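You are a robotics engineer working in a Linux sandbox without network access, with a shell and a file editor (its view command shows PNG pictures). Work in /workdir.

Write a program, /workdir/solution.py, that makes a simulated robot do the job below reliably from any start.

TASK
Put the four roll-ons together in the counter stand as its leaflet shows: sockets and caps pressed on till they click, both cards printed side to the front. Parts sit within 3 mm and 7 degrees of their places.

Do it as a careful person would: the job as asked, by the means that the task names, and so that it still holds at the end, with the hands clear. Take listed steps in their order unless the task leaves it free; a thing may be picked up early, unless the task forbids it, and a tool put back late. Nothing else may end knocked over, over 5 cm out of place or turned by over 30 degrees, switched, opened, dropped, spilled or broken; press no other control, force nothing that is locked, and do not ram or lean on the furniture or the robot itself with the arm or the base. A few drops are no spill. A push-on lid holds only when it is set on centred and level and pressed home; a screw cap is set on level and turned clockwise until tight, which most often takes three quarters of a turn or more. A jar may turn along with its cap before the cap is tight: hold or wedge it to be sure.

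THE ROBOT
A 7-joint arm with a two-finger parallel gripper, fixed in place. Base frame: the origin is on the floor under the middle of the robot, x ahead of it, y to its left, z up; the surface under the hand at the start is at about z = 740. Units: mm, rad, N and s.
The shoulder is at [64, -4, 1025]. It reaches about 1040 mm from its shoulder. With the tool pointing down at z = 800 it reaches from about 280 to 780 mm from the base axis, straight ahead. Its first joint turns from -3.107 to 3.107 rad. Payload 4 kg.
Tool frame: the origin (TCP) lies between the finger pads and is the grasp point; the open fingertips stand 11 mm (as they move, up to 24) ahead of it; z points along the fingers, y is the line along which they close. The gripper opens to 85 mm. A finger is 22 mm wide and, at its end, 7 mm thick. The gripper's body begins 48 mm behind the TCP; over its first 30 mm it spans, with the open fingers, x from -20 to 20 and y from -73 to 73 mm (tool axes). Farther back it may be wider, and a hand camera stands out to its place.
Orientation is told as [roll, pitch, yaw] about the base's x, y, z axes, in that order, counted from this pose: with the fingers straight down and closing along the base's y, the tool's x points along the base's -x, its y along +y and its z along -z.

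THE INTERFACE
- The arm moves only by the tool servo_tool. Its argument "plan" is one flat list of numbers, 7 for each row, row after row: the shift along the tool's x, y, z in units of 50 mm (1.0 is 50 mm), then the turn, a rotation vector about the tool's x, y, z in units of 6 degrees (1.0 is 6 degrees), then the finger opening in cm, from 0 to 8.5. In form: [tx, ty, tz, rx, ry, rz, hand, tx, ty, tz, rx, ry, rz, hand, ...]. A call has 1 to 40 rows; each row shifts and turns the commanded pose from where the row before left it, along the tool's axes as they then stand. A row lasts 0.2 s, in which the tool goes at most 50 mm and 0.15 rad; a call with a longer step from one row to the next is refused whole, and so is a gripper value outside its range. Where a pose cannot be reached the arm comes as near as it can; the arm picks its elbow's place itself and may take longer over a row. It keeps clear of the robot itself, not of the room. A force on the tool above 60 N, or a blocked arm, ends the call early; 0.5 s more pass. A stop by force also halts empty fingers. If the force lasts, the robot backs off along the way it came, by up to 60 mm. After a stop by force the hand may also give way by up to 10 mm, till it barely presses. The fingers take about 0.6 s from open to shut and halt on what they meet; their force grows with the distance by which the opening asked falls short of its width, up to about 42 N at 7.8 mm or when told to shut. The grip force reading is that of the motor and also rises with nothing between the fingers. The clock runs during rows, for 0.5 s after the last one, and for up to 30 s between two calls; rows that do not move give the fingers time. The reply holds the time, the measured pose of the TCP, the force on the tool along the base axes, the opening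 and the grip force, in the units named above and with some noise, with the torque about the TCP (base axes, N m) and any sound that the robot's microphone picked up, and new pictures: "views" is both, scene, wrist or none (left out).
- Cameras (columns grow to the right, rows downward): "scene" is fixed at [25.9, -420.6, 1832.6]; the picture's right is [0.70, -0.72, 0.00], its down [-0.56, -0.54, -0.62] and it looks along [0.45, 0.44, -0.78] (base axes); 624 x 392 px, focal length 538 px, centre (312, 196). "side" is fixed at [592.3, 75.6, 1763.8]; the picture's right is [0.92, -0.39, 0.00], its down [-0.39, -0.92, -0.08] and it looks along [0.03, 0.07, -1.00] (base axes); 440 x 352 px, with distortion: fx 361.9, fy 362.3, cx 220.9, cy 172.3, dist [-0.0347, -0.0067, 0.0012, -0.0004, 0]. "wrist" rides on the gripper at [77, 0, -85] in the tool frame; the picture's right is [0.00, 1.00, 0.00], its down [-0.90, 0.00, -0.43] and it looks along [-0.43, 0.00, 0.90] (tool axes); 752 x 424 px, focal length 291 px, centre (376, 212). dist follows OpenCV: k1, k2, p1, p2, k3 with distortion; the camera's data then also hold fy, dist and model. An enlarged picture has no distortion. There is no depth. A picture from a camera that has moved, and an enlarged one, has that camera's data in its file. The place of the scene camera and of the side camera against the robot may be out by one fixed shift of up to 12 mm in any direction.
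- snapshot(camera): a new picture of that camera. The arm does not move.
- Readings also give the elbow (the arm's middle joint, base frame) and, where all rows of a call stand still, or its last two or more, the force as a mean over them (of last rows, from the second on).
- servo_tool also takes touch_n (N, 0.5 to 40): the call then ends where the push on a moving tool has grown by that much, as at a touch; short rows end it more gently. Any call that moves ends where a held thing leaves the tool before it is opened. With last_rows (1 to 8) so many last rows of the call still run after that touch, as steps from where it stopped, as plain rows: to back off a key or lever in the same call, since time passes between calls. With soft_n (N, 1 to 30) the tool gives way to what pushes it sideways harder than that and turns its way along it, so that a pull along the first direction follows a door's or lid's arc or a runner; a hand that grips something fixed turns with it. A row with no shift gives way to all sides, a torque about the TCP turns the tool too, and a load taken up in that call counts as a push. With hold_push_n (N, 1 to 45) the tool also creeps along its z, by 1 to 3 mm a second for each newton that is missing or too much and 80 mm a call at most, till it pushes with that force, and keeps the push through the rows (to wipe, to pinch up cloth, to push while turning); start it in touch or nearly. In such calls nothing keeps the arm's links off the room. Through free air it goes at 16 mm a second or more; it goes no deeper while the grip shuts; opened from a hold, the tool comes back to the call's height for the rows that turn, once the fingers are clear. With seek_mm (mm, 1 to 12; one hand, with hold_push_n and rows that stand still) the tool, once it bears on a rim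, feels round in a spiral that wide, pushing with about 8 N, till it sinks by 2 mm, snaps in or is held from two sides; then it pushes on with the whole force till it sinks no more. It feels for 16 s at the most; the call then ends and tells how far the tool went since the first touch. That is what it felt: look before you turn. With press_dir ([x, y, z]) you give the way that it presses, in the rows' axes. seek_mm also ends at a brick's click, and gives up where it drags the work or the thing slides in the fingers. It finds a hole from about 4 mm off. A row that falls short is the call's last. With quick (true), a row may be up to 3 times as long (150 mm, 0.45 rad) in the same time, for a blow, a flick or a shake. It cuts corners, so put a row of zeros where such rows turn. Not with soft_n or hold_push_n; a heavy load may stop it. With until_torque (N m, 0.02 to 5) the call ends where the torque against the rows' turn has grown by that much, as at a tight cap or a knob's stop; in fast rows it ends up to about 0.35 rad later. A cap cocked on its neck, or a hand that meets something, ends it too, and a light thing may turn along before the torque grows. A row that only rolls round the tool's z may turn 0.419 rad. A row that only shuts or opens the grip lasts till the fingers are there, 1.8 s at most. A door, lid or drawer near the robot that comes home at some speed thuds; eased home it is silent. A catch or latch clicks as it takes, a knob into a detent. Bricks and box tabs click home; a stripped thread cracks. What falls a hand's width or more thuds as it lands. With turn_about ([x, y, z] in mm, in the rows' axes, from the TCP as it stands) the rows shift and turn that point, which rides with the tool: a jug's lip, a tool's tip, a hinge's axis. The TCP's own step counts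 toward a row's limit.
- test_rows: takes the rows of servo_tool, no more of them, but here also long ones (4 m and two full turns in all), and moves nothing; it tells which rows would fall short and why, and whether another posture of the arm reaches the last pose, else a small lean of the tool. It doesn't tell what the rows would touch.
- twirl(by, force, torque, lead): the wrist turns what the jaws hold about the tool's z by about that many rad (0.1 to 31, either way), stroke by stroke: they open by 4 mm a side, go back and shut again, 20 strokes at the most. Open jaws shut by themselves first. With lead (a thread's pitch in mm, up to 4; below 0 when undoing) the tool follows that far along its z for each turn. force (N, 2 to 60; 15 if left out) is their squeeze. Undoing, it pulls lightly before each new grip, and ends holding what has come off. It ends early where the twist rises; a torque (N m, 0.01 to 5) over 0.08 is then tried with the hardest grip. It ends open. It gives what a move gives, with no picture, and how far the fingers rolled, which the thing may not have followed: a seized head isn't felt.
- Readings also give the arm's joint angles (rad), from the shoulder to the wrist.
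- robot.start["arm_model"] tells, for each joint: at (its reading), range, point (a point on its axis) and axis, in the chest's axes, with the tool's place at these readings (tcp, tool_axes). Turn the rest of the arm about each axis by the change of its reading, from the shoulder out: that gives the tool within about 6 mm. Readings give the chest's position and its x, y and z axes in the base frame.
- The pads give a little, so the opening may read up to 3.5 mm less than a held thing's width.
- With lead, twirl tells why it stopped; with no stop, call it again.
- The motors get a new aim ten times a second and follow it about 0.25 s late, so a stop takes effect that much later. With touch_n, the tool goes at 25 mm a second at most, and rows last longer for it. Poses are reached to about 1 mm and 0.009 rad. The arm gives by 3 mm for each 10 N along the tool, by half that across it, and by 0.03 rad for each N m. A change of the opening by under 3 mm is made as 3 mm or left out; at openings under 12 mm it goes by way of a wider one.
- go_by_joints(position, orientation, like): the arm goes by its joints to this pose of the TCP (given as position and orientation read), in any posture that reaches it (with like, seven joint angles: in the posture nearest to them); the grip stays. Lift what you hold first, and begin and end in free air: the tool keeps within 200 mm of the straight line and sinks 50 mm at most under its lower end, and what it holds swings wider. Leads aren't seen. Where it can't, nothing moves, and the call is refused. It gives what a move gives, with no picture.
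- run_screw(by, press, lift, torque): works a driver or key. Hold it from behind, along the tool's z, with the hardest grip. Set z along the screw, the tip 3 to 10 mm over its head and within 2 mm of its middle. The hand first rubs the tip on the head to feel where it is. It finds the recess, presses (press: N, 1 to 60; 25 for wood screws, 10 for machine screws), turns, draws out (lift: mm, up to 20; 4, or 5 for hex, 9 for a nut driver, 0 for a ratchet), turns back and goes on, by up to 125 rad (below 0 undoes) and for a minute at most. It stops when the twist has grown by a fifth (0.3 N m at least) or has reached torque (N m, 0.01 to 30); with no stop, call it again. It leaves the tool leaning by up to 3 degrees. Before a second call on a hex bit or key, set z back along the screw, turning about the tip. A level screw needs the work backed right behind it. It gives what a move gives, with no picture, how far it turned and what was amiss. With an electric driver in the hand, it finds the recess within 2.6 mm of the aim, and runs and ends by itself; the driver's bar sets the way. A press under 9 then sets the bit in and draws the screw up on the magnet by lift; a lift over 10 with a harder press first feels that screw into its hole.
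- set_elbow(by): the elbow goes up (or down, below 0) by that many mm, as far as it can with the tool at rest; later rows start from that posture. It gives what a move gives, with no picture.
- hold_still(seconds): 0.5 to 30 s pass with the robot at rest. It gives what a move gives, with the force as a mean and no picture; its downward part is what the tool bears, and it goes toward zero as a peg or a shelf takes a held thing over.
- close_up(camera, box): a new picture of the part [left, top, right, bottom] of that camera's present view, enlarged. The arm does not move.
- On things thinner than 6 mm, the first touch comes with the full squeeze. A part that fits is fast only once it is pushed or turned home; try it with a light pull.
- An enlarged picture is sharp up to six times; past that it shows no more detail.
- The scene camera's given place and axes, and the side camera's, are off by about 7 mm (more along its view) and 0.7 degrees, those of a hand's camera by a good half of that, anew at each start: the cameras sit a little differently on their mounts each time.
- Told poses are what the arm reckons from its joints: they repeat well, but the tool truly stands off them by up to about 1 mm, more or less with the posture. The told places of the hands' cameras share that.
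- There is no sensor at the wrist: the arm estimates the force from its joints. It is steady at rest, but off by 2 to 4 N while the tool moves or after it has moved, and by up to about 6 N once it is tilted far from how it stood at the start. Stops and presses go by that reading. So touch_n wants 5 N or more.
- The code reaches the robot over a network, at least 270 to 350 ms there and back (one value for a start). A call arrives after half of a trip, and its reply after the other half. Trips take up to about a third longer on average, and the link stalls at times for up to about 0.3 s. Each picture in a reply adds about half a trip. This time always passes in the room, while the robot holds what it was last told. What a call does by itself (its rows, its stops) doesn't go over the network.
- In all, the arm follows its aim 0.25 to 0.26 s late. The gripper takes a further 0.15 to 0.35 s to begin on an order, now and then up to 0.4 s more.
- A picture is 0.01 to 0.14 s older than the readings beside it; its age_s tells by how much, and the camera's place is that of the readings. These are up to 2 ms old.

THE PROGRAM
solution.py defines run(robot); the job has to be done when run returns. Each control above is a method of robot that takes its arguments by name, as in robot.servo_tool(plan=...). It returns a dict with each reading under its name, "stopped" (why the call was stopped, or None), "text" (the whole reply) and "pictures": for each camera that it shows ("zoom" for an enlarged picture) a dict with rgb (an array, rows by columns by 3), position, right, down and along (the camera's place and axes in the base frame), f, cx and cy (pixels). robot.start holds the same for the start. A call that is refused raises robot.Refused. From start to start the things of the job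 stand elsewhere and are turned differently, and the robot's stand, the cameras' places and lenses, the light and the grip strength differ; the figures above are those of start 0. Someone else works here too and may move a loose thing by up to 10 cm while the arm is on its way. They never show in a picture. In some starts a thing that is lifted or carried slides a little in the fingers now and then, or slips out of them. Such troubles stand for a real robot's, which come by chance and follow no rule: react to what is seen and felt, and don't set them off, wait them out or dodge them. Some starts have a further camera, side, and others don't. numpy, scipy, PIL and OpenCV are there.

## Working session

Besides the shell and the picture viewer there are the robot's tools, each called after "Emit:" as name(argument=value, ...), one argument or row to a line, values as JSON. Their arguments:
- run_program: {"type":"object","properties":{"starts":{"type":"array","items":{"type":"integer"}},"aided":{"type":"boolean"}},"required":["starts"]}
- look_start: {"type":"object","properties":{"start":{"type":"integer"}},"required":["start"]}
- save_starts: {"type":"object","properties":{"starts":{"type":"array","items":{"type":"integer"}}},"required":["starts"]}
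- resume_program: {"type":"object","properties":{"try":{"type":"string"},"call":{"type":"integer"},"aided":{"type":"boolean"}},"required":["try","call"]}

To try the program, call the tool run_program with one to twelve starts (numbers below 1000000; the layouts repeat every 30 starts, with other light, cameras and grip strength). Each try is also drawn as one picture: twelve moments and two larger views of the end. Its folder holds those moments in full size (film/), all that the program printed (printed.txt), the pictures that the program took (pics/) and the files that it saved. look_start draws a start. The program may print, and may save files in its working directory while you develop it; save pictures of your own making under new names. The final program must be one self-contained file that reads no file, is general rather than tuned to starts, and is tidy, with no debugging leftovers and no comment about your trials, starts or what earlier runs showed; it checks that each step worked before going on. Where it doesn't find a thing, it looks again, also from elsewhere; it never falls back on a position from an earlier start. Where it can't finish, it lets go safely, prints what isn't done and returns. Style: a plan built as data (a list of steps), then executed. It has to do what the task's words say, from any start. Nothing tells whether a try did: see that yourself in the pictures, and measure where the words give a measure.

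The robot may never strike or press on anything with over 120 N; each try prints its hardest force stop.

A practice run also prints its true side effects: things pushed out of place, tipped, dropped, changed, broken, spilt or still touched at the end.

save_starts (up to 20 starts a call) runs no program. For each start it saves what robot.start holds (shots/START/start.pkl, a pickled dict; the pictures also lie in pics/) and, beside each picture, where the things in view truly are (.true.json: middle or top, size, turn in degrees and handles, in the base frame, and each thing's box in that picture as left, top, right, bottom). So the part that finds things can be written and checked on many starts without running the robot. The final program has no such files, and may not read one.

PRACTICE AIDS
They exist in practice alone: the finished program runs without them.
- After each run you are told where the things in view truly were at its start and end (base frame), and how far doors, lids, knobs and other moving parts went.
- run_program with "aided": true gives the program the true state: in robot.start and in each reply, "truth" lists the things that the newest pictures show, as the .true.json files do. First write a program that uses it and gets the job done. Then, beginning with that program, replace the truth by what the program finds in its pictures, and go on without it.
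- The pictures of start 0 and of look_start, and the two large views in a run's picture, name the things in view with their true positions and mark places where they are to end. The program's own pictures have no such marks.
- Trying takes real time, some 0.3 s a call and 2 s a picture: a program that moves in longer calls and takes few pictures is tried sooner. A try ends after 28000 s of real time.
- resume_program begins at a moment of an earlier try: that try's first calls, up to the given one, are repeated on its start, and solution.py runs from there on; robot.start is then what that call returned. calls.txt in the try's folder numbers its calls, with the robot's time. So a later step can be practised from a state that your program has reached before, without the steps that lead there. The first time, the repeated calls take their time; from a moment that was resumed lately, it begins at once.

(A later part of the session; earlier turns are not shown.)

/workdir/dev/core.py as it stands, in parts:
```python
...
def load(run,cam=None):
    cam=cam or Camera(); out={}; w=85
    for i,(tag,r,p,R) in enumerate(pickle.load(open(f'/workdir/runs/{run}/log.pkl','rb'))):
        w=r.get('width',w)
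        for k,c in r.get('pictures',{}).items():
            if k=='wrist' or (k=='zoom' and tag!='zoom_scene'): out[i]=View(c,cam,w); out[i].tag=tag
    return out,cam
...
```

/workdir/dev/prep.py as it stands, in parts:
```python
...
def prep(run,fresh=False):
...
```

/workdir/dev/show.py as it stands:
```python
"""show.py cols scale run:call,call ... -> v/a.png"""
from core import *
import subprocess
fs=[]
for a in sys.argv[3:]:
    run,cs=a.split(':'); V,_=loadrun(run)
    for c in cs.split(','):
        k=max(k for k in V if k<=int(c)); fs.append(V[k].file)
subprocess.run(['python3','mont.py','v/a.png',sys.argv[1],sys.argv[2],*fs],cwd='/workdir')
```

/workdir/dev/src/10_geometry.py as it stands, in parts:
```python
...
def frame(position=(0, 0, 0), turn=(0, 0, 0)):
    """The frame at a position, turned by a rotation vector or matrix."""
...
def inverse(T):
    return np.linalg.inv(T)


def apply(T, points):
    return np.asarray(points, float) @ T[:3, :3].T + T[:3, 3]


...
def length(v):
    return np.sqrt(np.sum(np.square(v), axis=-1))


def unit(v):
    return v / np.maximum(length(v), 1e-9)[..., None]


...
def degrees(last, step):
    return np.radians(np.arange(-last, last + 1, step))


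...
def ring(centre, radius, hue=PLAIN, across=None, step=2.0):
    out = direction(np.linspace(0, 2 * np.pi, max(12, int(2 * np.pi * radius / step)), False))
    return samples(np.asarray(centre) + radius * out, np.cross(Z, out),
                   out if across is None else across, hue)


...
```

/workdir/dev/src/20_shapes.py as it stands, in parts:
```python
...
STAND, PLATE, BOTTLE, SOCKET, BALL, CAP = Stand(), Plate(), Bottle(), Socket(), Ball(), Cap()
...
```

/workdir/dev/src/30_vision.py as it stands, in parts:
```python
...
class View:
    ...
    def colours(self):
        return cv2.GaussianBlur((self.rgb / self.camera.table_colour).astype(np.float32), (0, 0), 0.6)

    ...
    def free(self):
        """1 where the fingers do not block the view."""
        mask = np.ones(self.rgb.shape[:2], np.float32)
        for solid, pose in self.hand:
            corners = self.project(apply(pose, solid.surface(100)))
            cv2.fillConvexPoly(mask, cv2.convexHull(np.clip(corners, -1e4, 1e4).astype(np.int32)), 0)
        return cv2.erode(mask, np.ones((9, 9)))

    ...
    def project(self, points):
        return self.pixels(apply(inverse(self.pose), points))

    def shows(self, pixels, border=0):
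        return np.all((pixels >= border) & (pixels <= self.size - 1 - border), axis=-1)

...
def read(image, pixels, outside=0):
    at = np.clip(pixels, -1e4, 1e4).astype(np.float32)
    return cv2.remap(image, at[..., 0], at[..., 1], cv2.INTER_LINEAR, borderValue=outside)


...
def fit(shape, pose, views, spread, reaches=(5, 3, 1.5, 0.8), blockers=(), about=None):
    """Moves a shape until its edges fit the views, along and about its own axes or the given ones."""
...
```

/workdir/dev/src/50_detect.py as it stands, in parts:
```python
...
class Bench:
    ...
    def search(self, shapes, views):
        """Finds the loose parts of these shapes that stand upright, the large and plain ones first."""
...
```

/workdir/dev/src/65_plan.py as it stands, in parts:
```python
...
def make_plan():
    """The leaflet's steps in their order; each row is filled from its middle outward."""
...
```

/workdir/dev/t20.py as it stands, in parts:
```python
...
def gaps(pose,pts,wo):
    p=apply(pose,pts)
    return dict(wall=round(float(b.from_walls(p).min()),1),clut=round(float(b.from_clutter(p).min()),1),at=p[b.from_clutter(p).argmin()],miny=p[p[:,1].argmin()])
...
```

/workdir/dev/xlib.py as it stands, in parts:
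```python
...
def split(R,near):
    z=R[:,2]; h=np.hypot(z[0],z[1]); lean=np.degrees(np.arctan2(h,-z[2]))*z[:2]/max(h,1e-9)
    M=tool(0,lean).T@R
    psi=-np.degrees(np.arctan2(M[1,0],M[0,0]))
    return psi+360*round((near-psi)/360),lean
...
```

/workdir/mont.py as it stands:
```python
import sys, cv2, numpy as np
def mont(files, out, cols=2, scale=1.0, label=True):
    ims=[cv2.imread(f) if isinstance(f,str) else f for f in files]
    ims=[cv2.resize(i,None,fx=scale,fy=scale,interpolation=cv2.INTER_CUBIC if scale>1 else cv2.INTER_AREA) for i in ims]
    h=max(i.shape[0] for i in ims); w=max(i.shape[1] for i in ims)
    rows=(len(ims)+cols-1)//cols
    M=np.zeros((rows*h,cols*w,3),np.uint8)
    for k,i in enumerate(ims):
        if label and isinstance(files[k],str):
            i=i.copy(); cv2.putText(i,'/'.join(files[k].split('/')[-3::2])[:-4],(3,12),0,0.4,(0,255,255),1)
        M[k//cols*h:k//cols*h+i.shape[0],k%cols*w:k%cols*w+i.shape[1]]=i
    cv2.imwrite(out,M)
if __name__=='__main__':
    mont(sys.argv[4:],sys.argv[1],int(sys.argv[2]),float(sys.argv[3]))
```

Emit:
run_program(
  starts=[23,24,25,26,27,28,29,9],
)

```text
start 23: the program ran to its end; ended at 981 s after 455 calls; force stops 0; side effects: none; picture: runs/030_start23/film.png
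truly, at the start (base frame, mm): wooden counter stand middle [606.0, 67.0, 756.0], turned -86.0 degrees; green well plate middle [370.0, 48.0, 748.0], turned -93.0 degrees; green header card middle [657.0, 419.0, 810.0], turned 8.0 degrees; yellow ticket middle [524.0, 399.0, 768.0], turned 8.0 degrees; brown roll-on bottle middle [431.0, 257.0, 772.0], turned -70.0 degrees; white roller ball middle [504.0, 84.0, 752.0], turned 67.0 degrees; brown roll-on bottle middle [731.0, 329.0, 772.0], turned 172.0 degrees; white roller ball middle [850.0, -244.0, 752.0], turned 112.0 degrees; brown roll-on bottle middle [345.0, 268.0, 772.0], turned -30.0 degrees; white roller ball middle [736.0, 210.0, 752.0], turned -2.0 degrees; brown roll-on bottle middle [821.0, 420.0, 772.0], turned 178.0 degrees; white roller ball middle [713.0, 19.0, 752.0], turned -23.0 degrees; white ball socket middle [571.0, 327.0, 750.0], turned -18.0 degrees; orange cap middle [485.0, -220.0, 760.0], turned 53.0 degrees; white ball socket middle [450.0, 187.0, 750.0], turned -94.0 degrees; orange cap middle [556.0, -199.0, 760.0], turned -165.0 degrees
truly, at the end (base frame, mm): wooden counter stand middle [606.0, 67.0, 756.0], turned -86.0 degrees; green well plate middle [607.0, 67.0, 764.0], turned -86.0 degrees; green header card middle [651.0, 70.0, 818.0], turned -86.0 degrees; yellow ticket middle [561.0, 63.0, 776.0], turned -86.0 degrees; brown roll-on bottle middle [606.0, 93.0, 788.0], turned -66.0 degrees; white roller ball middle [608.0, 40.0, 831.0], turned 72.0 degrees; brown roll-on bottle middle [613.0, -14.0, 788.0], turned 176.0 degrees; white roller ball middle [600.0, 147.0, 831.0], turned 49.0 degrees; brown roll-on bottle middle [608.0, 40.0, 788.0], turned -26.0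 degrees; white roller ball middle [613.0, -14.0, 831.0], turned -8.0 degrees; brown roll-on bottle middle [601.0, 147.0, 788.0], turned -148.0 degrees; white roller ball middle [605.0, 93.0, 831.0], turned 14.0 degrees; white ball socket middle [606.0, 93.0, 822.0], turned -15.0 degrees; orange cap middle [608.0, 40.0, 828.0], turned 56.0 degrees; white ball socket middle [608.0, 40.0, 822.0], turned -91.0 degrees; orange cap middle [606.0, 93.0, 828.0], turned -161.0 degrees
All steps are done.

start 24: the program ran to its end; ended at 1123 s after 533 calls; force stops 0; side effects: none; picture: runs/030_start24/film.png
truly, at the start (base frame, mm): wooden counter stand middle [606.0, 75.0, 756.0], turned -94.0 degrees; green well plate middle [391.0, 73.0, 748.0], turned 119.0 degrees; green header card middle [608.0, 443.0, 810.0], turned 7.0 degrees; yellow ticket middle [475.0, 424.0, 768.0], turned 7.0 degrees; brown roll-on bottle middle [520.0, 354.0, 772.0], turned -180.0 degrees; white roller ball middle [371.0, -236.0, 752.0], turned 89.0 degrees; brown roll-on bottle middle [621.0, 320.0, 772.0], turned -161.0 degrees; white roller ball middle [518.0, -92.0, 752.0], turned -101.0 degrees; brown roll-on bottle middle [781.0, 401.0, 772.0], turned 155.0 degrees; white roller ball middle [709.0, 28.0, 752.0], turned 40.0 degrees; brown roll-on bottle middle [711.0, 331.0, 772.0], turned -13.0 degrees; white roller ball middle [858.0, -218.0, 752.0], turned -66.0 degrees; white ball socket middle [463.0, 286.0, 750.0], turned -127.0 degrees; orange cap middle [462.0, -197.0, 760.0], turned -27.0 degrees; white ball socket middle [556.0, 293.0, 750.0], turned 140.0 degrees; orange cap middle [563.0, -211.0, 760.0], turned -85.0 degrees
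truly, at the end (base frame, mm): wooden counter stand middle [606.0, 75.0, 756.0], turned -94.0 degrees; green well plate middle [606.0, 76.0, 764.0], turned 86.0 degrees; green header card middle [651.0, 73.0, 818.0], turned -94.0 degrees; yellow ticket middle [560.0, 79.0, 776.0], turned -94.0 degrees; brown roll-on bottle middle [608.0, 103.0, 788.0], turned 164.0 degrees; white roller ball middle [604.0, 48.0, 831.0], turned 89.0 degrees; brown roll-on bottle middle [604.0, 48.0, 788.0], turned -162.0 degrees; white roller ball middle [601.0, -6.0, 831.0], turned -105.0 degrees; brown roll-on bottle middle [612.0, 157.0, 788.0], turned 167.0 degrees; white roller ball middle [608.0, 103.0, 831.0], turned 41.0 degrees; brown roll-on bottle middle [601.0, -6.0, 788.0], turned -22.0 degrees; white roller ball middle [613.0, 157.0, 831.0], turned -25.0 degrees; white ball socket middle [601.0, -6.0, 822.0], turned -133.0 degrees; orange cap middle [608.0, 102.0, 829.0], turned -31.0 degrees; white ball socket middle [608.0, 103.0, 822.0], turned 136.0 degrees; orange cap middle [612.0, 157.0, 829.0], turned -89.0 degrees
bottle 3: the bottle is not where it was
All steps are done.

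start 25: the program ran to its end; ended at 1049 s after 507 calls; force stops 0; side effects: none; picture: runs/030_start25/film.png
truly, at the start (base frame, mm): wooden counter stand middle [673.0, 87.0, 756.0], turned -87.0 degrees; green well plate middle [551.0, 88.0, 748.0], turned -91.0 degrees; green header card middle [739.0, 411.0, 810.0], turned -6.0 degrees; yellow ticket middle [605.0, 423.0, 768.0], turned -6.0 degrees; brown roll-on bottle middle [520.0, 361.0, 772.0], turned -50.0 degrees; white roller ball middle [455.0, 142.0, 752.0], turned 102.0 degrees; brown roll-on bottle middle [477.0, 204.0, 772.0], turned 14.0 degrees; white roller ball middle [435.0, 73.0, 752.0], turned 49.0 degrees; brown roll-on bottle middle [420.0, 349.0, 772.0], turned -25.0 degrees; white roller ball middle [777.0, 78.0, 752.0], turned -22.0 degrees; brown roll-on bottle middle [664.0, 340.0, 772.0], turned 77.0 degrees; white roller ball middle [784.0, 160.0, 752.0], turned -75.0 degrees; white ball socket middle [604.0, 332.0, 750.0], turned -92.0 degrees; orange cap middle [438.0, -92.0, 760.0], turned -157.0 degrees; white ball socket middle [577.0, 275.0, 750.0], turned -112.0 degrees; orange cap middle [604.0, -188.0, 760.0], turned -87.0 degrees
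truly, at the end (base frame, mm): wooden counter stand middle [673.0, 87.0, 756.0], turned -87.0 degrees; green well plate middle [674.0, 87.0, 764.0], turned -87.0 degrees; green header card middle [719.0, 90.0, 818.0], turned -87.0 degrees; yellow ticket middle [628.0, 85.0, 776.0], turned -87.0 degrees; brown roll-on bottle middle [678.0, 6.0, 788.0], turned -50.0 degrees; white roller ball middle [676.0, 59.0, 831.0], turned 110.0 degrees; brown roll-on bottle middle [676.0, 60.0, 788.0], turned 16.0 degrees; white roller ball middle [673.0, 114.0, 831.0], turned 72.0 degrees; brown roll-on bottle middle [673.0, 114.0, 788.0], turned -22.0 degrees; white roller ball middle [671.0, 168.0, 831.0], turned -22.0 degrees; brown roll-on bottle middle [670.0, 168.0, 788.0], turned 5.0 degrees; white roller ball middle [678.0, 6.0, 831.0], turned -77.0 degrees; white ball socket middle [673.0, 114.0, 822.0], turned -88.0 degrees; orange cap middle [676.0, 60.0, 828.0], turned -155.0 degrees; white ball socket middle [678.0, 6.0, 822.0], turned -109.0 degrees; orange cap middle [673.0, 114.0, 828.0], turned -84.0 degrees
plate: the plate is not where it was
All steps are done.

start 26: the program ran to its end; ended at 1060 s after 504 calls; force stops 0; side effects: none; picture: runs/030_start26/film.png
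truly, at the start (base frame, mm): wooden counter stand middle [626.0, 67.0, 756.0], turned -88.0 degrees; green well plate middle [414.0, 114.0, 748.0], turned -173.0 degrees; green header card middle [634.0, 435.0, 810.0], turned 3.0 degrees; yellow ticket middle [500.0, 425.0, 768.0], turned 3.0 degrees; brown roll-on bottle middle [729.0, 151.0, 772.0], turned 165.0 degrees; white roller ball middle [335.0, -47.0, 752.0], turned -6.0 degrees; brown roll-on bottle middle [376.0, 226.0, 772.0], turned -42.0 degrees; white roller ball middle [739.0, -196.0, 752.0], turned -104.0 degrees; brown roll-on bottle middle [538.0, 337.0, 772.0], turned -100.0 degrees; white roller ball middle [731.0, 85.0, 752.0], turned -144.0 degrees; brown roll-on bottle middle [746.0, 335.0, 772.0], turned 113.0 degrees; white roller ball middle [793.0, -185.0, 752.0], turned -180.0 degrees; white ball socket middle [455.0, 289.0, 750.0], turned -91.0 degrees; orange cap middle [460.0, -227.0, 760.0], turned -97.0 degrees; white ball socket middle [613.0, 313.0, 750.0], turned -87.0 degrees; orange cap middle [446.0, -58.0, 760.0], turned 157.0 degrees
truly, at the end (base frame, mm): wooden counter stand middle [626.0, 67.0, 756.0], turned -88.0 degrees; green well plate middle [627.0, 68.0, 764.0], turned -88.0 degrees; green header card middle [671.0, 70.0, 818.0], turned -88.0 degrees; yellow ticket middle [580.0, 66.0, 776.0], turned -88.0 degrees; brown roll-on bottle middle [624.0, 149.0, 788.0], turned 122.0 degrees; white roller ball middle [625.0, 96.0, 831.0], turned -3.0 degrees; brown roll-on bottle middle [628.0, 41.0, 788.0], turned -39.0 degrees; white roller ball middle [628.0, 41.0, 831.0], turned -95.0 degrees; brown roll-on bottle middle [625.0, 96.0, 788.0], turned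 -104.0 degrees; white roller ball middle [625.0, 149.0, 831.0], turned -128.0 degrees; brown roll-on bottle middle [630.0, -13.0, 788.0], turned 130.0 degrees; white roller ball middle [630.0, -13.0, 831.0], turned -162.0 degrees; white ball socket middle [628.0, 41.0, 822.0], turned -88.0 degrees; orange cap middle [625.0, 96.0, 828.0], turned -95.0 degrees; white ball socket middle [630.0, -13.0, 822.0], turned -85.0 degrees; orange cap middle [628.0, 41.0, 828.0], turned 159.0 degrees
bottle 3: the bottle is not where it was
All steps are done.

start 27: the program ran to its end; ended at 1043 s after 509 calls; force stops 0; side effects: none; picture: runs/030_start27/film.png
truly, at the start (base frame, mm): wooden counter stand middle [609.0, 67.0, 756.0], turned -94.0 degrees; green well plate middle [397.0, 193.0, 748.0], turned 0.0 degrees; green header card middle [653.0, 422.0, 810.0], turned -5.0 degrees; yellow ticket middle [519.0, 432.0, 768.0], turned -5.0 degrees; brown roll-on bottle middle [513.0, 348.0, 772.0], turned -87.0 degrees; white roller ball middle [398.0, -8.0, 752.0], turned 151.0 degrees; brown roll-on bottle middle [347.0, 310.0, 772.0], turned -6.0 degrees; white roller ball middle [453.0, 11.0, 752.0], turned -69.0 degrees; brown roll-on bottle middle [422.0, 353.0, 772.0], turned -35.0 degrees; white roller ball middle [487.0, -58.0, 752.0], turned 115.0 degrees; brown roll-on bottle middle [787.0, 321.0, 772.0], turned 136.0 degrees; white roller ball middle [704.0, -36.0, 752.0], turned 91.0 degrees; white ball socket middle [464.0, 286.0, 750.0], turned -71.0 degrees; orange cap middle [424.0, -139.0, 760.0], turned -54.0 degrees; white ball socket middle [578.0, 300.0, 750.0], turned -79.0 degrees; orange cap middle [455.0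, -205.0, 760.0], turned -120.0 degrees
truly, at the end (base frame, mm): wooden counter stand middle [610.0, 67.0, 756.0], turned -94.0 degrees; green well plate middle [610.0, 67.0, 764.0], turned 86.0 degrees; green header card middle [655.0, 65.0, 818.0], turned -94.0 degrees; yellow ticket middle [564.0, 70.0, 776.0], turned -94.0 degrees; brown roll-on bottle middle [605.0, -14.0, 788.0], turned -91.0 degrees; white roller ball middle [605.0, -14.0, 831.0], turned 149.0 degrees; brown roll-on bottle middle [608.0, 40.0, 788.0], turned -10.0 degrees; white roller ball middle [613.0, 94.0, 831.0], turned -52.0 degrees; brown roll-on bottle middle [613.0, 94.0, 788.0], turned -38.0 degrees; white roller ball middle [608.0, 39.0, 831.0], turned 121.0 degrees; brown roll-on bottle middle [616.0, 148.0, 788.0], turned 57.0 degrees; white roller ball middle [616.0, 148.0, 831.0], turned 105.0 degrees; white ball socket middle [608.0, 40.0, 822.0], turned -74.0 degrees; orange cap middle [613.0, 94.0, 828.0], turned -58.0 degrees; white ball socket middle [613.0, 94.0, 822.0], turned -83.0 degrees; orange cap middle [608.0, 40.0, 828.0], turned -125.0 degrees
plate: the plate is not where it was
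All steps are done.

start 28: the program ran to its end; ended at 969 s after 460 calls; force stops 0; side effects: none; picture: runs/030_start28/film.png
truly, at the start (base frame, mm): wooden counter stand middle [590.0, 85.0, 756.0], turned -99.0 degrees; green well plate middle [368.0, -95.0, 748.0], turned -80.0 degrees; green header card middle [638.0, 443.0, 810.0], turned 0.0 degrees; yellow ticket middle [504.0, 440.0, 768.0], turned 0.0 degrees; brown roll-on bottle middle [476.0, 207.0, 772.0], turned -100.0 degrees; white roller ball middle [723.0, -23.0, 752.0], turned 115.0 degrees; brown roll-on bottle middle [442.0, 338.0, 772.0], turned -89.0 degrees; white roller ball middle [438.0, -316.0, 752.0], turned 150.0 degrees; brown roll-on bottle middle [723.0, 104.0, 772.0], turned 77.0 degrees; white roller ball middle [815.0, -179.0, 752.0], turned 157.0 degrees; brown roll-on bottle middle [616.0, 357.0, 772.0], turned -43.0 degrees; white roller ball middle [447.0, -30.0, 752.0], turned -11.0 degrees; white ball socket middle [512.0, 290.0, 750.0], turned -103.0 degrees; orange cap middle [507.0, -217.0, 760.0], turned -67.0 degrees; white ball socket middle [573.0, 291.0, 750.0], turned -88.0 degrees; orange cap middle [581.0, -184.0, 760.0], turned -39.0 degrees
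truly, at the end (base frame, mm): wooden counter stand middle [590.0, 85.0, 756.0], turned -99.0 degrees; green well plate middle [590.0, 86.0, 764.0], turned -99.0 degrees; green header card middle [635.0, 79.0, 818.0], turned -99.0 degrees; yellow ticket middle [545.0, 93.0, 776.0], turned -99.0 degrees; brown roll-on bottle middle [587.0, 59.0, 788.0], turned -95.0 degrees; white roller ball middle [577.0, 5.0, 831.0], turned 116.0 degrees; brown roll-on bottle middle [595.0, 112.0, 788.0], turned -83.0 degrees; white roller ball middle [587.0, 59.0, 831.0], turned 154.0 degrees; brown roll-on bottle middle [604.0, 166.0, 788.0], turned 38.0 degrees; white roller ball middle [604.0, 166.0, 831.0], turned -175.0 degrees; brown roll-on bottle middle [578.0, 5.0, 788.0], turned -37.0 degrees; white roller ball middle [595.0, 112.0, 831.0], turned -12.0 degrees; white ball socket middle [604.0, 166.0, 822.0], turned -96.0 degrees; orange cap middle [587.0, 59.0, 828.0], turned -61.0 degrees; white ball socket middle [578.0, 5.0, 822.0], turned -82.0 degrees; orange cap middle [595.0, 112.0, 828.0], turned -33.0 degrees
All steps are done.

start 29: the program ran to its end; ended at 887 s after 430 calls; force stops 0; side effects: none; picture: runs/030_start29/film.png
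truly, at the start (base frame, mm): wooden counter stand middle [611.0, 17.0, 756.0], turned -91.0 degrees; green well plate middle [481.0, 47.0, 748.0], turned -86.0 degrees; green header card middle [601.0, 372.0, 810.0], turned 2.0 degrees; yellow ticket middle [468.0, 365.0, 768.0], turned 2.0 degrees; brown roll-on bottle middle [406.0, 172.0, 772.0], turned 67.0 degrees; white roller ball middle [378.0, -242.0, 752.0], turned 71.0 degrees; brown roll-on bottle middle [721.0, 120.0, 772.0], turned -154.0 degrees; white roller ball middle [384.0, 38.0, 752.0], turned -147.0 degrees; brown roll-on bottle middle [735.0, 271.0, 772.0], turned 90.0 degrees; white roller ball middle [425.0, -163.0, 752.0], turned -132.0 degrees; brown roll-on bottle middle [800.0, 365.0, 772.0], turned 134.0 degrees; white roller ball middle [743.0, -108.0, 752.0], turned -91.0 degrees; white ball socket middle [491.0, 244.0, 750.0], turned -51.0 degrees; orange cap middle [481.0, -239.0, 760.0], turned -64.0 degrees; white ball socket middle [665.0, 275.0, 750.0], turned -85.0 degrees; orange cap middle [562.0, -238.0, 760.0], turned -112.0 degrees
truly, at the end (base frame, mm): wooden counter stand middle [611.0, 17.0, 756.0], turned -91.0 degrees; green well plate middle [612.0, 18.0, 764.0], turned -91.0 degrees; green header card middle [656.0, 17.0, 818.0], turned -91.0 degrees; yellow ticket middle [566.0, 18.0, 776.0], turned -91.0 degrees; brown roll-on bottle middle [612.0, -10.0, 788.0], turned 67.0 degrees; white roller ball middle [611.0, -63.0, 831.0], turned 70.0 degrees; brown roll-on bottle middle [611.0, -63.0, 788.0], turned -125.0 degrees; white roller ball middle [611.0, 45.0, 831.0], turned -149.0 degrees; brown roll-on bottle middle [611.0, 45.0, 788.0], turned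 74.0 degrees; white roller ball middle [612.0, -9.0, 831.0], turned -104.0 degrees; brown roll-on bottle middle [612.0, 99.0, 788.0], turned 58.0 degrees; white roller ball middle [613.0, 99.0, 831.0], turned -58.0 degrees; white ball socket middle [611.0, -63.0, 822.0], turned -53.0 degrees; orange cap middle [612.0, -10.0, 828.0], turned -65.0 degrees; white ball socket middle [612.0, -10.0, 822.0], turned -85.0 degrees; orange cap middle [611.0, -63.0, 828.0], turned -114.0 degrees
All steps are done.

start 9: the program ran to its end; ended at 986 s after 462 calls; force stops 0; side effects: none; picture: runs/030_start9/film.png
truly, at the start (base frame, mm): wooden counter stand middle [615.0, 71.0, 756.0], turned -89.0 degrees; green well plate middle [502.0, 78.0, 748.0], turned 87.0 degrees; green header card middle [643.0, 406.0, 810.0], turned 2.0 degrees; yellow ticket middle [510.0, 398.0, 768.0], turned 2.0 degrees; brown roll-on bottle middle [376.0, 267.0, 772.0], turned 85.0 degrees; white roller ball middle [407.0, -251.0, 752.0], turned 84.0 degrees; brown roll-on bottle middle [390.0, 139.0, 772.0], turned -137.0 degrees; white roller ball middle [563.0, -106.0, 752.0], turned -140.0 degrees; brown roll-on bottle middle [633.0, 333.0, 772.0], turned 17.0 degrees; white roller ball middle [720.0, -83.0, 752.0], turned -15.0 degrees; brown roll-on bottle middle [658.0, 470.0, 772.0], turned -180.0 degrees; white roller ball middle [726.0, 115.0, 752.0], turned -19.0 degrees; white ball socket middle [554.0, 326.0, 750.0], turned -82.0 degrees; orange cap middle [425.0, -196.0, 760.0], turned -75.0 degrees; white ball socket middle [513.0, 258.0, 750.0], turned 18.0 degrees; orange cap middle [581.0, -229.0, 760.0], turned -79.0 degrees
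truly, at the end (base frame, mm): wooden counter stand middle [615.0, 71.0, 756.0], turned -89.0 degrees; green well plate middle [615.0, 71.0, 764.0], turned 90.0 degrees; green header card middle [660.0, 72.0, 818.0], turned -89.0 degrees; yellow ticket middle [569.0, 71.0, 776.0], turned -89.0 degrees; brown roll-on bottle middle [615.0, 44.0, 788.0], turned 85.0 degrees; white roller ball middle [615.0, 44.0, 831.0], turned 90.0 degrees; brown roll-on bottle middle [615.0, 98.0, 788.0], turned -136.0 degrees; white roller ball middle [615.0, 152.0, 831.0], turned -138.0 degrees; brown roll-on bottle middle [616.0, -11.0, 788.0], turned 17.0 degrees; white roller ball middle [615.0, 98.0, 831.0], turned 1.0 degrees; brown roll-on bottle middle [615.0, 152.0, 788.0], turned -179.0 degrees; white roller ball middle [616.0, -11.0, 831.0], turned -18.0 degrees; white ball socket middle [615.0, 44.0, 822.0], turned -82.0 degrees; orange cap middle [615.0, 44.0, 828.0], turned -74.0 degrees; white ball socket middle [616.0, -11.0, 822.0], turned 21.0 degrees; orange cap middle [615.0, 152.0, 828.0], turned -79.0 degrees
All steps are done.
```

```bash
cd /workdir; cat > dev/digest.py <<'E'
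import sys,glob,re,collections
for d in sorted(glob.glob(f'/workdir/runs/{sys.argv[1]}_*')):
    step=None; out=[]; gaps=collections.defaultdict(list); sl=collections.defaultdict(list); pr=collections.Counter(); end=''
    for l in open(d+'/notes.txt'):
        w=l.split()
        if len(w)<2: continue
        k=w[1]
        if k=='====': step=''.join(w[2:-1])+('' if w[-1]=='0' else '#'+w[-1])
        elif k=='gap': gaps[step].append(w[2])
        elif k=='slotted': sl[step].append(w[-1])
        elif k=='press': pr[w[2]]+=1
        elif k in('choose','travel') and float(w[2])>35: out.append(f'{w[0]}:{step} {k} {w[2]}')
        elif k=='found' and float(w[2])<0.6: out.append(f'{w[0]}:{step} found {w[2]}')
        elif k=='seated' and float(w[2])<0.55 and 'ball' not in step: out.append(f'{w[0]}:{step} seated {w[2]}')
        elif k=='stand' and float(w[2])<0.6: out.append(f'{w[0]}:{step} stand {w[2]}/{w[3]}')
        elif k=='card' and float(w[2])<0.7: out.append(f'{w[0]}:{step} card {w[2]}')
        elif k=='ball' and 0.7<float(w[4])<1.15: out.append(f'{w[0]}:{step} light {w[4]}')
        elif k in('TROUBLE','SLIPPED'): out.append(f'{w[0]}:{step} '+' '.join(w[1:]))
        elif k=='spare' and float(w[-1])>4: out.append(f'{w[0]}:spare {w[2]} {w[-1]}')
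        elif k=='!!' and not ('left the tool' in l and re.search(r'\] 2[0-2]\.\d \{',l)): out.append(f'{w[0]}:{step} '+l[l.index('{'):].strip()[:110])
        elif k=='end,': end=' '.join(w[2:])
        elif 'Traceback' in l: out.append('TRACEBACK')
    print(d.split('/')[-1],end,'press',dict(pr),'gaps',{k:v for k,v in gaps.items() if len(v)>1 or k[:2] in('he','ti')},'tops',dict(sl)); print('    '+'; '.join(out))
E
python3 dev/digest.py 030 | tr -d "'"
```

```text
030_start23 real 1062 cpu 120 press {26: 4, 20: 3} gaps {headercard: [-0.0], ticket: [0.4]} tops {headercard: [-0.3, -0.1], ticket: [-6.2, 0.5, 0.8]}
    192:socket1 {stopped: stopped in row 2: the held thing left the tool; the commanded pose is now the measured one}; 268:ball1 light 1.09; 423:ticket found 0.51
030_start24 real 1195 cpu 157 press {26: 4, 20: 2} gaps {bottle4: [13.8, 2.7], socket2: [3.1, 3.4, 8.0, 3.4, 2.8], headercard: [-0.3], ticket: [1.8]} tops {headercard: [0.1, -0.3], ticket: [-6.0, 1.0, 0.9]}
    76:bottle3 found 0.01; 84:bottle3 found 0.01; 87:bottle3 TROUBLE the bottle is not where it was; 243:socket3 {stopped: stopped in row 3: the held thing left the tool; the commanded pose is now the measured one}
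030_start25 real 1092 cpu 149 press {26: 4, 20: 4} gaps {headercard: [-0.8], ticket: [0.3]} tops {headercard: [0.4, -0.2], ticket: [0.7, 0.8]}
    43:plate found 0.03; 51:plate found 0.02; 53:plate TROUBLE the plate is not where it was; 330:ball4 light 1.03
030_start26 real 1099 cpu 167 press {26: 4, 20: 3} gaps {ball4: [14.4, 6.0], headercard: [2.8], ticket: [-0.1]} tops {headercard: [-0.1, -0.3], ticket: [0.9, 0.6]}
    29:lookinground travel 35.8; 75:bottle3 found 0.01; 83:bottle3 found 0.0; 86:bottle3 TROUBLE the bottle is not where it was
030_start27 real 1120 cpu 134 press {26: 4, 20: 4} gaps {headercard: [2.7], ticket: [0.3]} tops {headercard: [0.4, -0.3], ticket: [0.9, 1.1]}
    43:plate found 0.07; 51:plate found 0.07; 54:plate TROUBLE the plate is not where it was; 244:socket1 {stopped: stopped in row 4: the held thing left the tool; the commanded pose is now the measured one}; 304:ball3 light 1.03
030_start28 real 1015 cpu 109 press {26: 4, 20: 4} gaps {headercard: [-0.5], ticket: [-0.1]} tops {headercard: [-0.5, -0.4], ticket: [0.5, 0.6]}
    144:socket2 {stopped: stopped in row 2: the held thing left the tool; the commanded pose is now the measured one}; 252:ball3 light 1.0
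030_start29 real 961 cpu 95 press {26: 4, 20: 2} gaps {headercard: [4.4], ticket: [0.1]} tops {headercard: [-0.3, -0.9], ticket: [0.7, 0.6]}
    183:socket1 {stopped: stopped in row 3: the held thing left the tool; the commanded pose is now the measured one}
030_start9 real 1059 cpu 135 press {26: 4, 20: 4} gaps {headercard: [0.9], ticket: [0.4]} tops {headercard: [0.3, -0.3], ticket: [0.8, 1.0]}
    109:bottle4 found 0.0; 176:socket3 {stopped: stopped in row 3: the held thing left the tool; the commanded pose is now the measured one}; 221:socket4 {stopped: stopped in row 4: the held thing left the tool; the commanded pose is now the measured one}; 438:ticket found 0.56
```

```bash
cd /workdir; awk '$1>=150 && $1<=250' runs/030_start24/notes.txt | grep -e ==== -e gap -e " top" -e seated -e grip -e found| cut -c1-100 | head -48; cd dev; cat > t33.py <<'E'
from prep import *
import re
rows=[]; tiles=[]
for d in sorted(_g.glob('/workdir/runs/030_*')+_g.glob('/workdir/runs/02[067]_*')):
    run=d.split('/')[-1]
    if not os.path.exists(d+'/calls.pkl'): continue
    try: b,V,cam,L=prep(run)
    except Exception as e: print(run,'skip'); continue
    step=None
    for line in open(d+'/notes.txt'):
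        w=line.split()
        if len(w)<3: continue
        if w[1]=='====': step=w[2:]
        if w[1]=='seated' and step[0] in('socket','ball') and step[2]=='0' and int(w[3])<250:
            n=int(w[0]); st=b.built['stand'].pose; v=V[n]
            seat=min((st@frame((x,0,72.5)) for x in PLATE.wells),key=lambda p:length((p-v.tool)[:2,3]))
            f=fit(SOCKET,seat,[v],(2,2,1.5,0,0,0),(4,3,1.5,0.8,0.5))
            rows.append((run,step[0],n,f.pose,v.pose,v.f,v.centre,v.colours.astype(np.float16),v.free.astype(np.uint8)))
pickle.dump(rows,open('/tmp/balls.pk','wb')); print(len(rows))
E
python3 t33.py | grep -v -e calibrate -e stock -e spare
```

```text
 153 grip 0.82 197 [ 0.4  1.  -0.5] [0.1 0.3 0. ]
 156 gap 0.1 [ 0.2 -0.4]
 159 seated 0.8 176 [ 0.1 -0.8  0. ] [0. 0. 0.]
 159 ==== bottle 4 0
 163 found 0.66 246 [ 0.1 -0.4  0. ]
 167 grip 0.77 103 [ 4.7  1.  -0.7] [ 0.3 -7.3  0.1]
 171 grip 0.55 98 [ 3.   1.  -0.7] [ 0.4 -3.3  0.2]
 173 gap 13.8 [ 0.5 -0. ]
 175 grip 0.7 99 [ 4.4  1.1 -1.5] [ 0.5 -4.8  0.2]
 177 gap 2.7 [1.1 0.8]
 180 seated 0.83 129 [0.1 0.5 0.1] [ 0.  0. -0.]
 180 ==== socket 2 0
 185 found 0.96 354 [ 0.3 -0.2  0. ]
 189 grip 0.6 160 [-0.4 -0.2 -0.1] [-0.  -0.2  0. ]
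 193 grip 0.67 158 [-0.3 -0.1 -3.6] [ 0.  -0.1  0. ]
 195 gap 3.1 [0.1 1. ]
 197 grip 0.69 158 [-0.3 -0.1 -3.7] [-0. -0.  0.]
 199 gap 3.4 [-0.9 -0.3]
 201 grip 0.68 157 [-0.3 -0.1 -3.7] [-0.1 -0.   0. ]
 203 gap 8.0 [ 2.5 -0.4]
 205 grip 0.69 159 [-0.3 -0.1 -3.6] [-0.  -0.1  0. ]
 207 gap 3.4 [-1.3 -0. ]
 209 grip 0.69 159 [-0.3 -0.1 -3.6] [ 0.  -0.1  0. ]
 211 gap 2.8 [-0.5  1.3]
 214 seated 0.86 177 [-0.5  0.6  1.5] [0. 0. 0.]
 217 top [0.8 0.5 0.8]
 220 ==== socket 3 0
 225 found 0.94 356 [ 0.6 -0.4  0. ]
 229 grip 0.73 158 [ 0.4  0.1 -0.1] [ 0.  -0.1  0. ]
 233 grip 0.69 159 [ 0.5  0.1 -0.2] [ 0. -0. -0.]
 235 gap 1.2 [ 0.7 -0.1]
 238 seated 0.95 178 [ 0.5 -0.5  1.4] [ 0.  0. -0.]
 241 top [0.5 0.1 0.7]
 244 ==== socket 1 0
 249 found 0.84 354 [ 0.9 -0.2  0. ]Traceback (most recent call last):
  File "/workdir/dev/t33.py", line 4, in <module>
    for d in sorted(_g.glob('/workdir/runs/030_*')+_g.glob('/workdir/runs/02[067]_*')):
                    ^^
NameError: name '_g' is not defined
```

```bash
cd /workdir/dev; sed -i 's/^import re$/import re, glob as _g/' t33.py; python3 t33.py | grep -v -e calibrate -e stock -e spare; cat > t34.py <<'E'
from core import *
rows=pickle.load(open('/tmp/balls.pk','rb'))
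def feats(r):
    run,kind,n,pose,cam,f,c,col,free=r; col=col.astype(np.float32)
    def at(p):
        l=apply(inverse(cam),apply(pose,p)); return read(col,(c+f*l[:,:2]/l[:,2:])[None])[0].mean(1)
    middle,rim=(np.median(at(ring(20*Z,q)[:,:3])) for q in (4.5,13.9))
    eye=apply(inverse(pose),cam[:3,3]); w=unit(eye*[1,1,0]); s=np.cross(Z,w)
    disc=np.array([[x,y,20] for x in range(-10,11,2) for y in range(-10,11,2) if x*x+y*y<=100]); D=at(disc)
    # the far part of the rim, which a ball hides
    a=np.radians(np.arange(-25,26,5))[:,None]; way=-np.cos(a)*w+np.sin(a)*s
    prof=np.array([at(q*way+20*Z).mean() for q in np.arange(11,17,0.3)])
    return middle,rim,middle**2/rim,middle/rim,np.percentile(D,10)/np.percentile(D,90),np.percentile(D,90)/rim,np.abs(np.diff(prof)).max()/prof.mean(),np.degrees(np.arctan2(length(eye[:2]),eye[2]-20))
names='middle rim m2/r m/r p10/p90 p90/rim faredge angle'.split()
F={k:np.array([feats(r) for r in rows if r[1]==k]) for k in('socket','ball')}
for i,n in enumerate(names):
    print(n,*[f'{k}{len(F[k])} {np.percentile(F[k][:,i],[0,5,50,95,100]).round(2)}' for k in F])
tiles=[]
for k in('socket','ball'):
    rs=[r for r in rows if r[1]==k]; o=np.argsort(F[k][:,2]*(1 if k=='ball' else -1))[:8]; t=[]
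    for i in o:
        run,kind,n,pose,cam,f,c,col,free=rs[i]; l=apply(inverse(cam),apply(pose,20*Z)); p=c+f*l[:2]/l[2]; h=int(f*24/l[2])
        im=cv2.getRectSubPix(np.clip(col.astype(np.float32)*120,0,255).astype(np.uint8),(2*h,2*h),tuple(map(float,p))); t.append(cv2.resize(im,(170,170))[...,::-1])
    tiles.append(np.hstack(t))
cv2.imwrite('../v/a.png',np.vstack(tiles))
E
python3 t34.py
```

```text
113
middle socket57 [0.62 0.66 0.86 1.03 1.12] ball56 [1.07 1.12 1.43 1.79 1.91]
rim socket57 [1.14 1.19 1.36 1.6  1.75] ball56 [1.03 1.1  1.32 1.49 1.57]
m2/r socket57 [0.32 0.36 0.53 0.75 0.83] ball56 [0.95 1.03 1.71 2.24 2.37]
m/r socket57 [0.5  0.51 0.62 0.75 0.77] ball56 [0.84 0.88 1.18 1.3  1.31]
p10/p90 socket57 [0.61 0.64 0.76 0.84 0.87] ball56 [0.68 0.7  0.77 0.87 0.91]
p90/rim socket57 [0.55 0.57 0.74 0.82 0.84] ball56 [1.03 1.07 1.27 1.38 1.41]
faredge socket57 [0.15 0.42 0.69 1.08 1.3 ] ball56 [0.02 0.07 0.54 0.79 1.09]
angle socket57 [17.77 26.54 31.21 33.2  44.03] ball56 [ 4.77  9.11 29.62 44.3  48.91]
```

View /workdir/v/a.png

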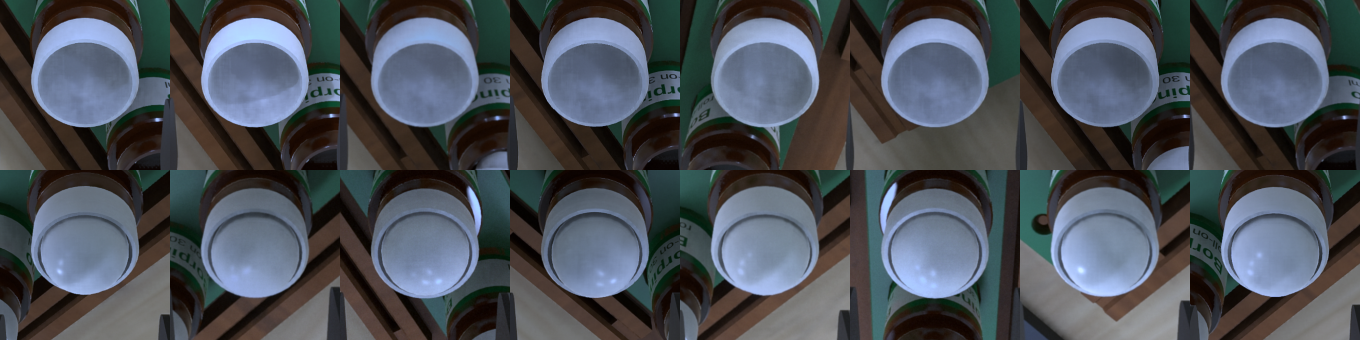

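```bash
cd /workdir/dev; cat > t35.py <<'E'
from prep import *
import glob as _g
def score(pose,v):
    disc=np.vstack([ring(20*Z,r)[:,:3] for r in (3,6,9)])
    inner,rim=(read(v.colours,v.project(apply(pose,p))[None]).mean(2) for p in (disc,ring(20*Z,13.9)[:,:3]))
    return np.percentile(inner,90)/np.median(rim), np.median(inner)**2/np.median(rim)
out={True:[],False:[]}
for d in sorted(_g.glob('/workdir/runs/02[67]_*')):
    run=d.split('/')[-1]
    b,V,cam,L=prep(run); st=b.built['stand'].pose
    marks={}
    for line in open(d+'/notes.txt'):
        w=line.split()
        if len(w)>3 and w[1]=='====' and w[-1]=='0': marks[' '.join(w[2:-1])]=int(w[0])
    order=[s.name for s in make_plan()]; done={a:marks.get(c,1e9) for a,c in zip(order,order[1:])}
    for n,v in V.items():
        for k in range(4):
            if n>done[f'socket {k+1}'] and n<marks.get(f'cap {k+1}',1e9) and not marks.get(f'ball {k+1}',1e9)<n<=done[f'ball {k+1}']:
                seat=st@frame((PLATE.wells[k],0,72)); e=v.pose[:3,3]-apply(seat,20*Z); p=v.project(apply(seat,20*Z))
                if length(e)>190 and v.f/length(e)>1.2 and v.shows(p,40) and v.free[int(p[1]),int(p[0])] and e[2]>0.65*length(e):
                    f=fit(SOCKET,seat,[v],(2,2,1,0,0,0),(3,1.5,1))
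                    if f.share>0.5: out[n>done[f'ball {k+1}']].append((*score(f.pose,v),v.f/length(e)))
for k in out: print(k,len(out[k]),np.percentile(out[k],[0,5,50,95,100],axis=0).T.round(2).tolist())
E
python3 t35.py | grep -v -e calibrate -e stock -e spare; python3 show.py 2 1 030_start23:422,423 030_start9:437,438
```

```text
True 39 [[1.03, 1.08, 1.2, 1.3, 1.38], [1.38, 1.55, 1.78, 2.09, 2.2], [1.52, 2.47, 3.76, 5.04, 5.06]]Traceback (most recent call last):
  File "/workdir/dev/t35.py", line 23, in <module>
    for k in out: print(k,len(out[k]),np.percentile(out[k],[0,5,50,95,100],axis=0).T.round(2).tolist())
                                      ~~~~~~~~~~~~~^^^^^^^^^^^^^^^^^^^^^^^^^^^^^^^
    return _quantile_unchecked(
        a, q, axis, out, overwrite_input, method, keepdims, weights)
    return _ureduce(a,
                    func=_quantile_ureduce_func,
    ...<5 lines>...
                    overwrite_input=overwrite_input,
                    method=method)
    r = func(a, **kwargs)
    result = _quantile(arr,
                       quantiles=q,
    ...<2 lines>...
                       out=out,
                       weights=wgt)
    slices_having_nans = np.isnan(arr[-1, ...])
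                                  ~~~^^^^^^^^^
IndexError: index -1 is out of bounds for axis 0 with size 0
```

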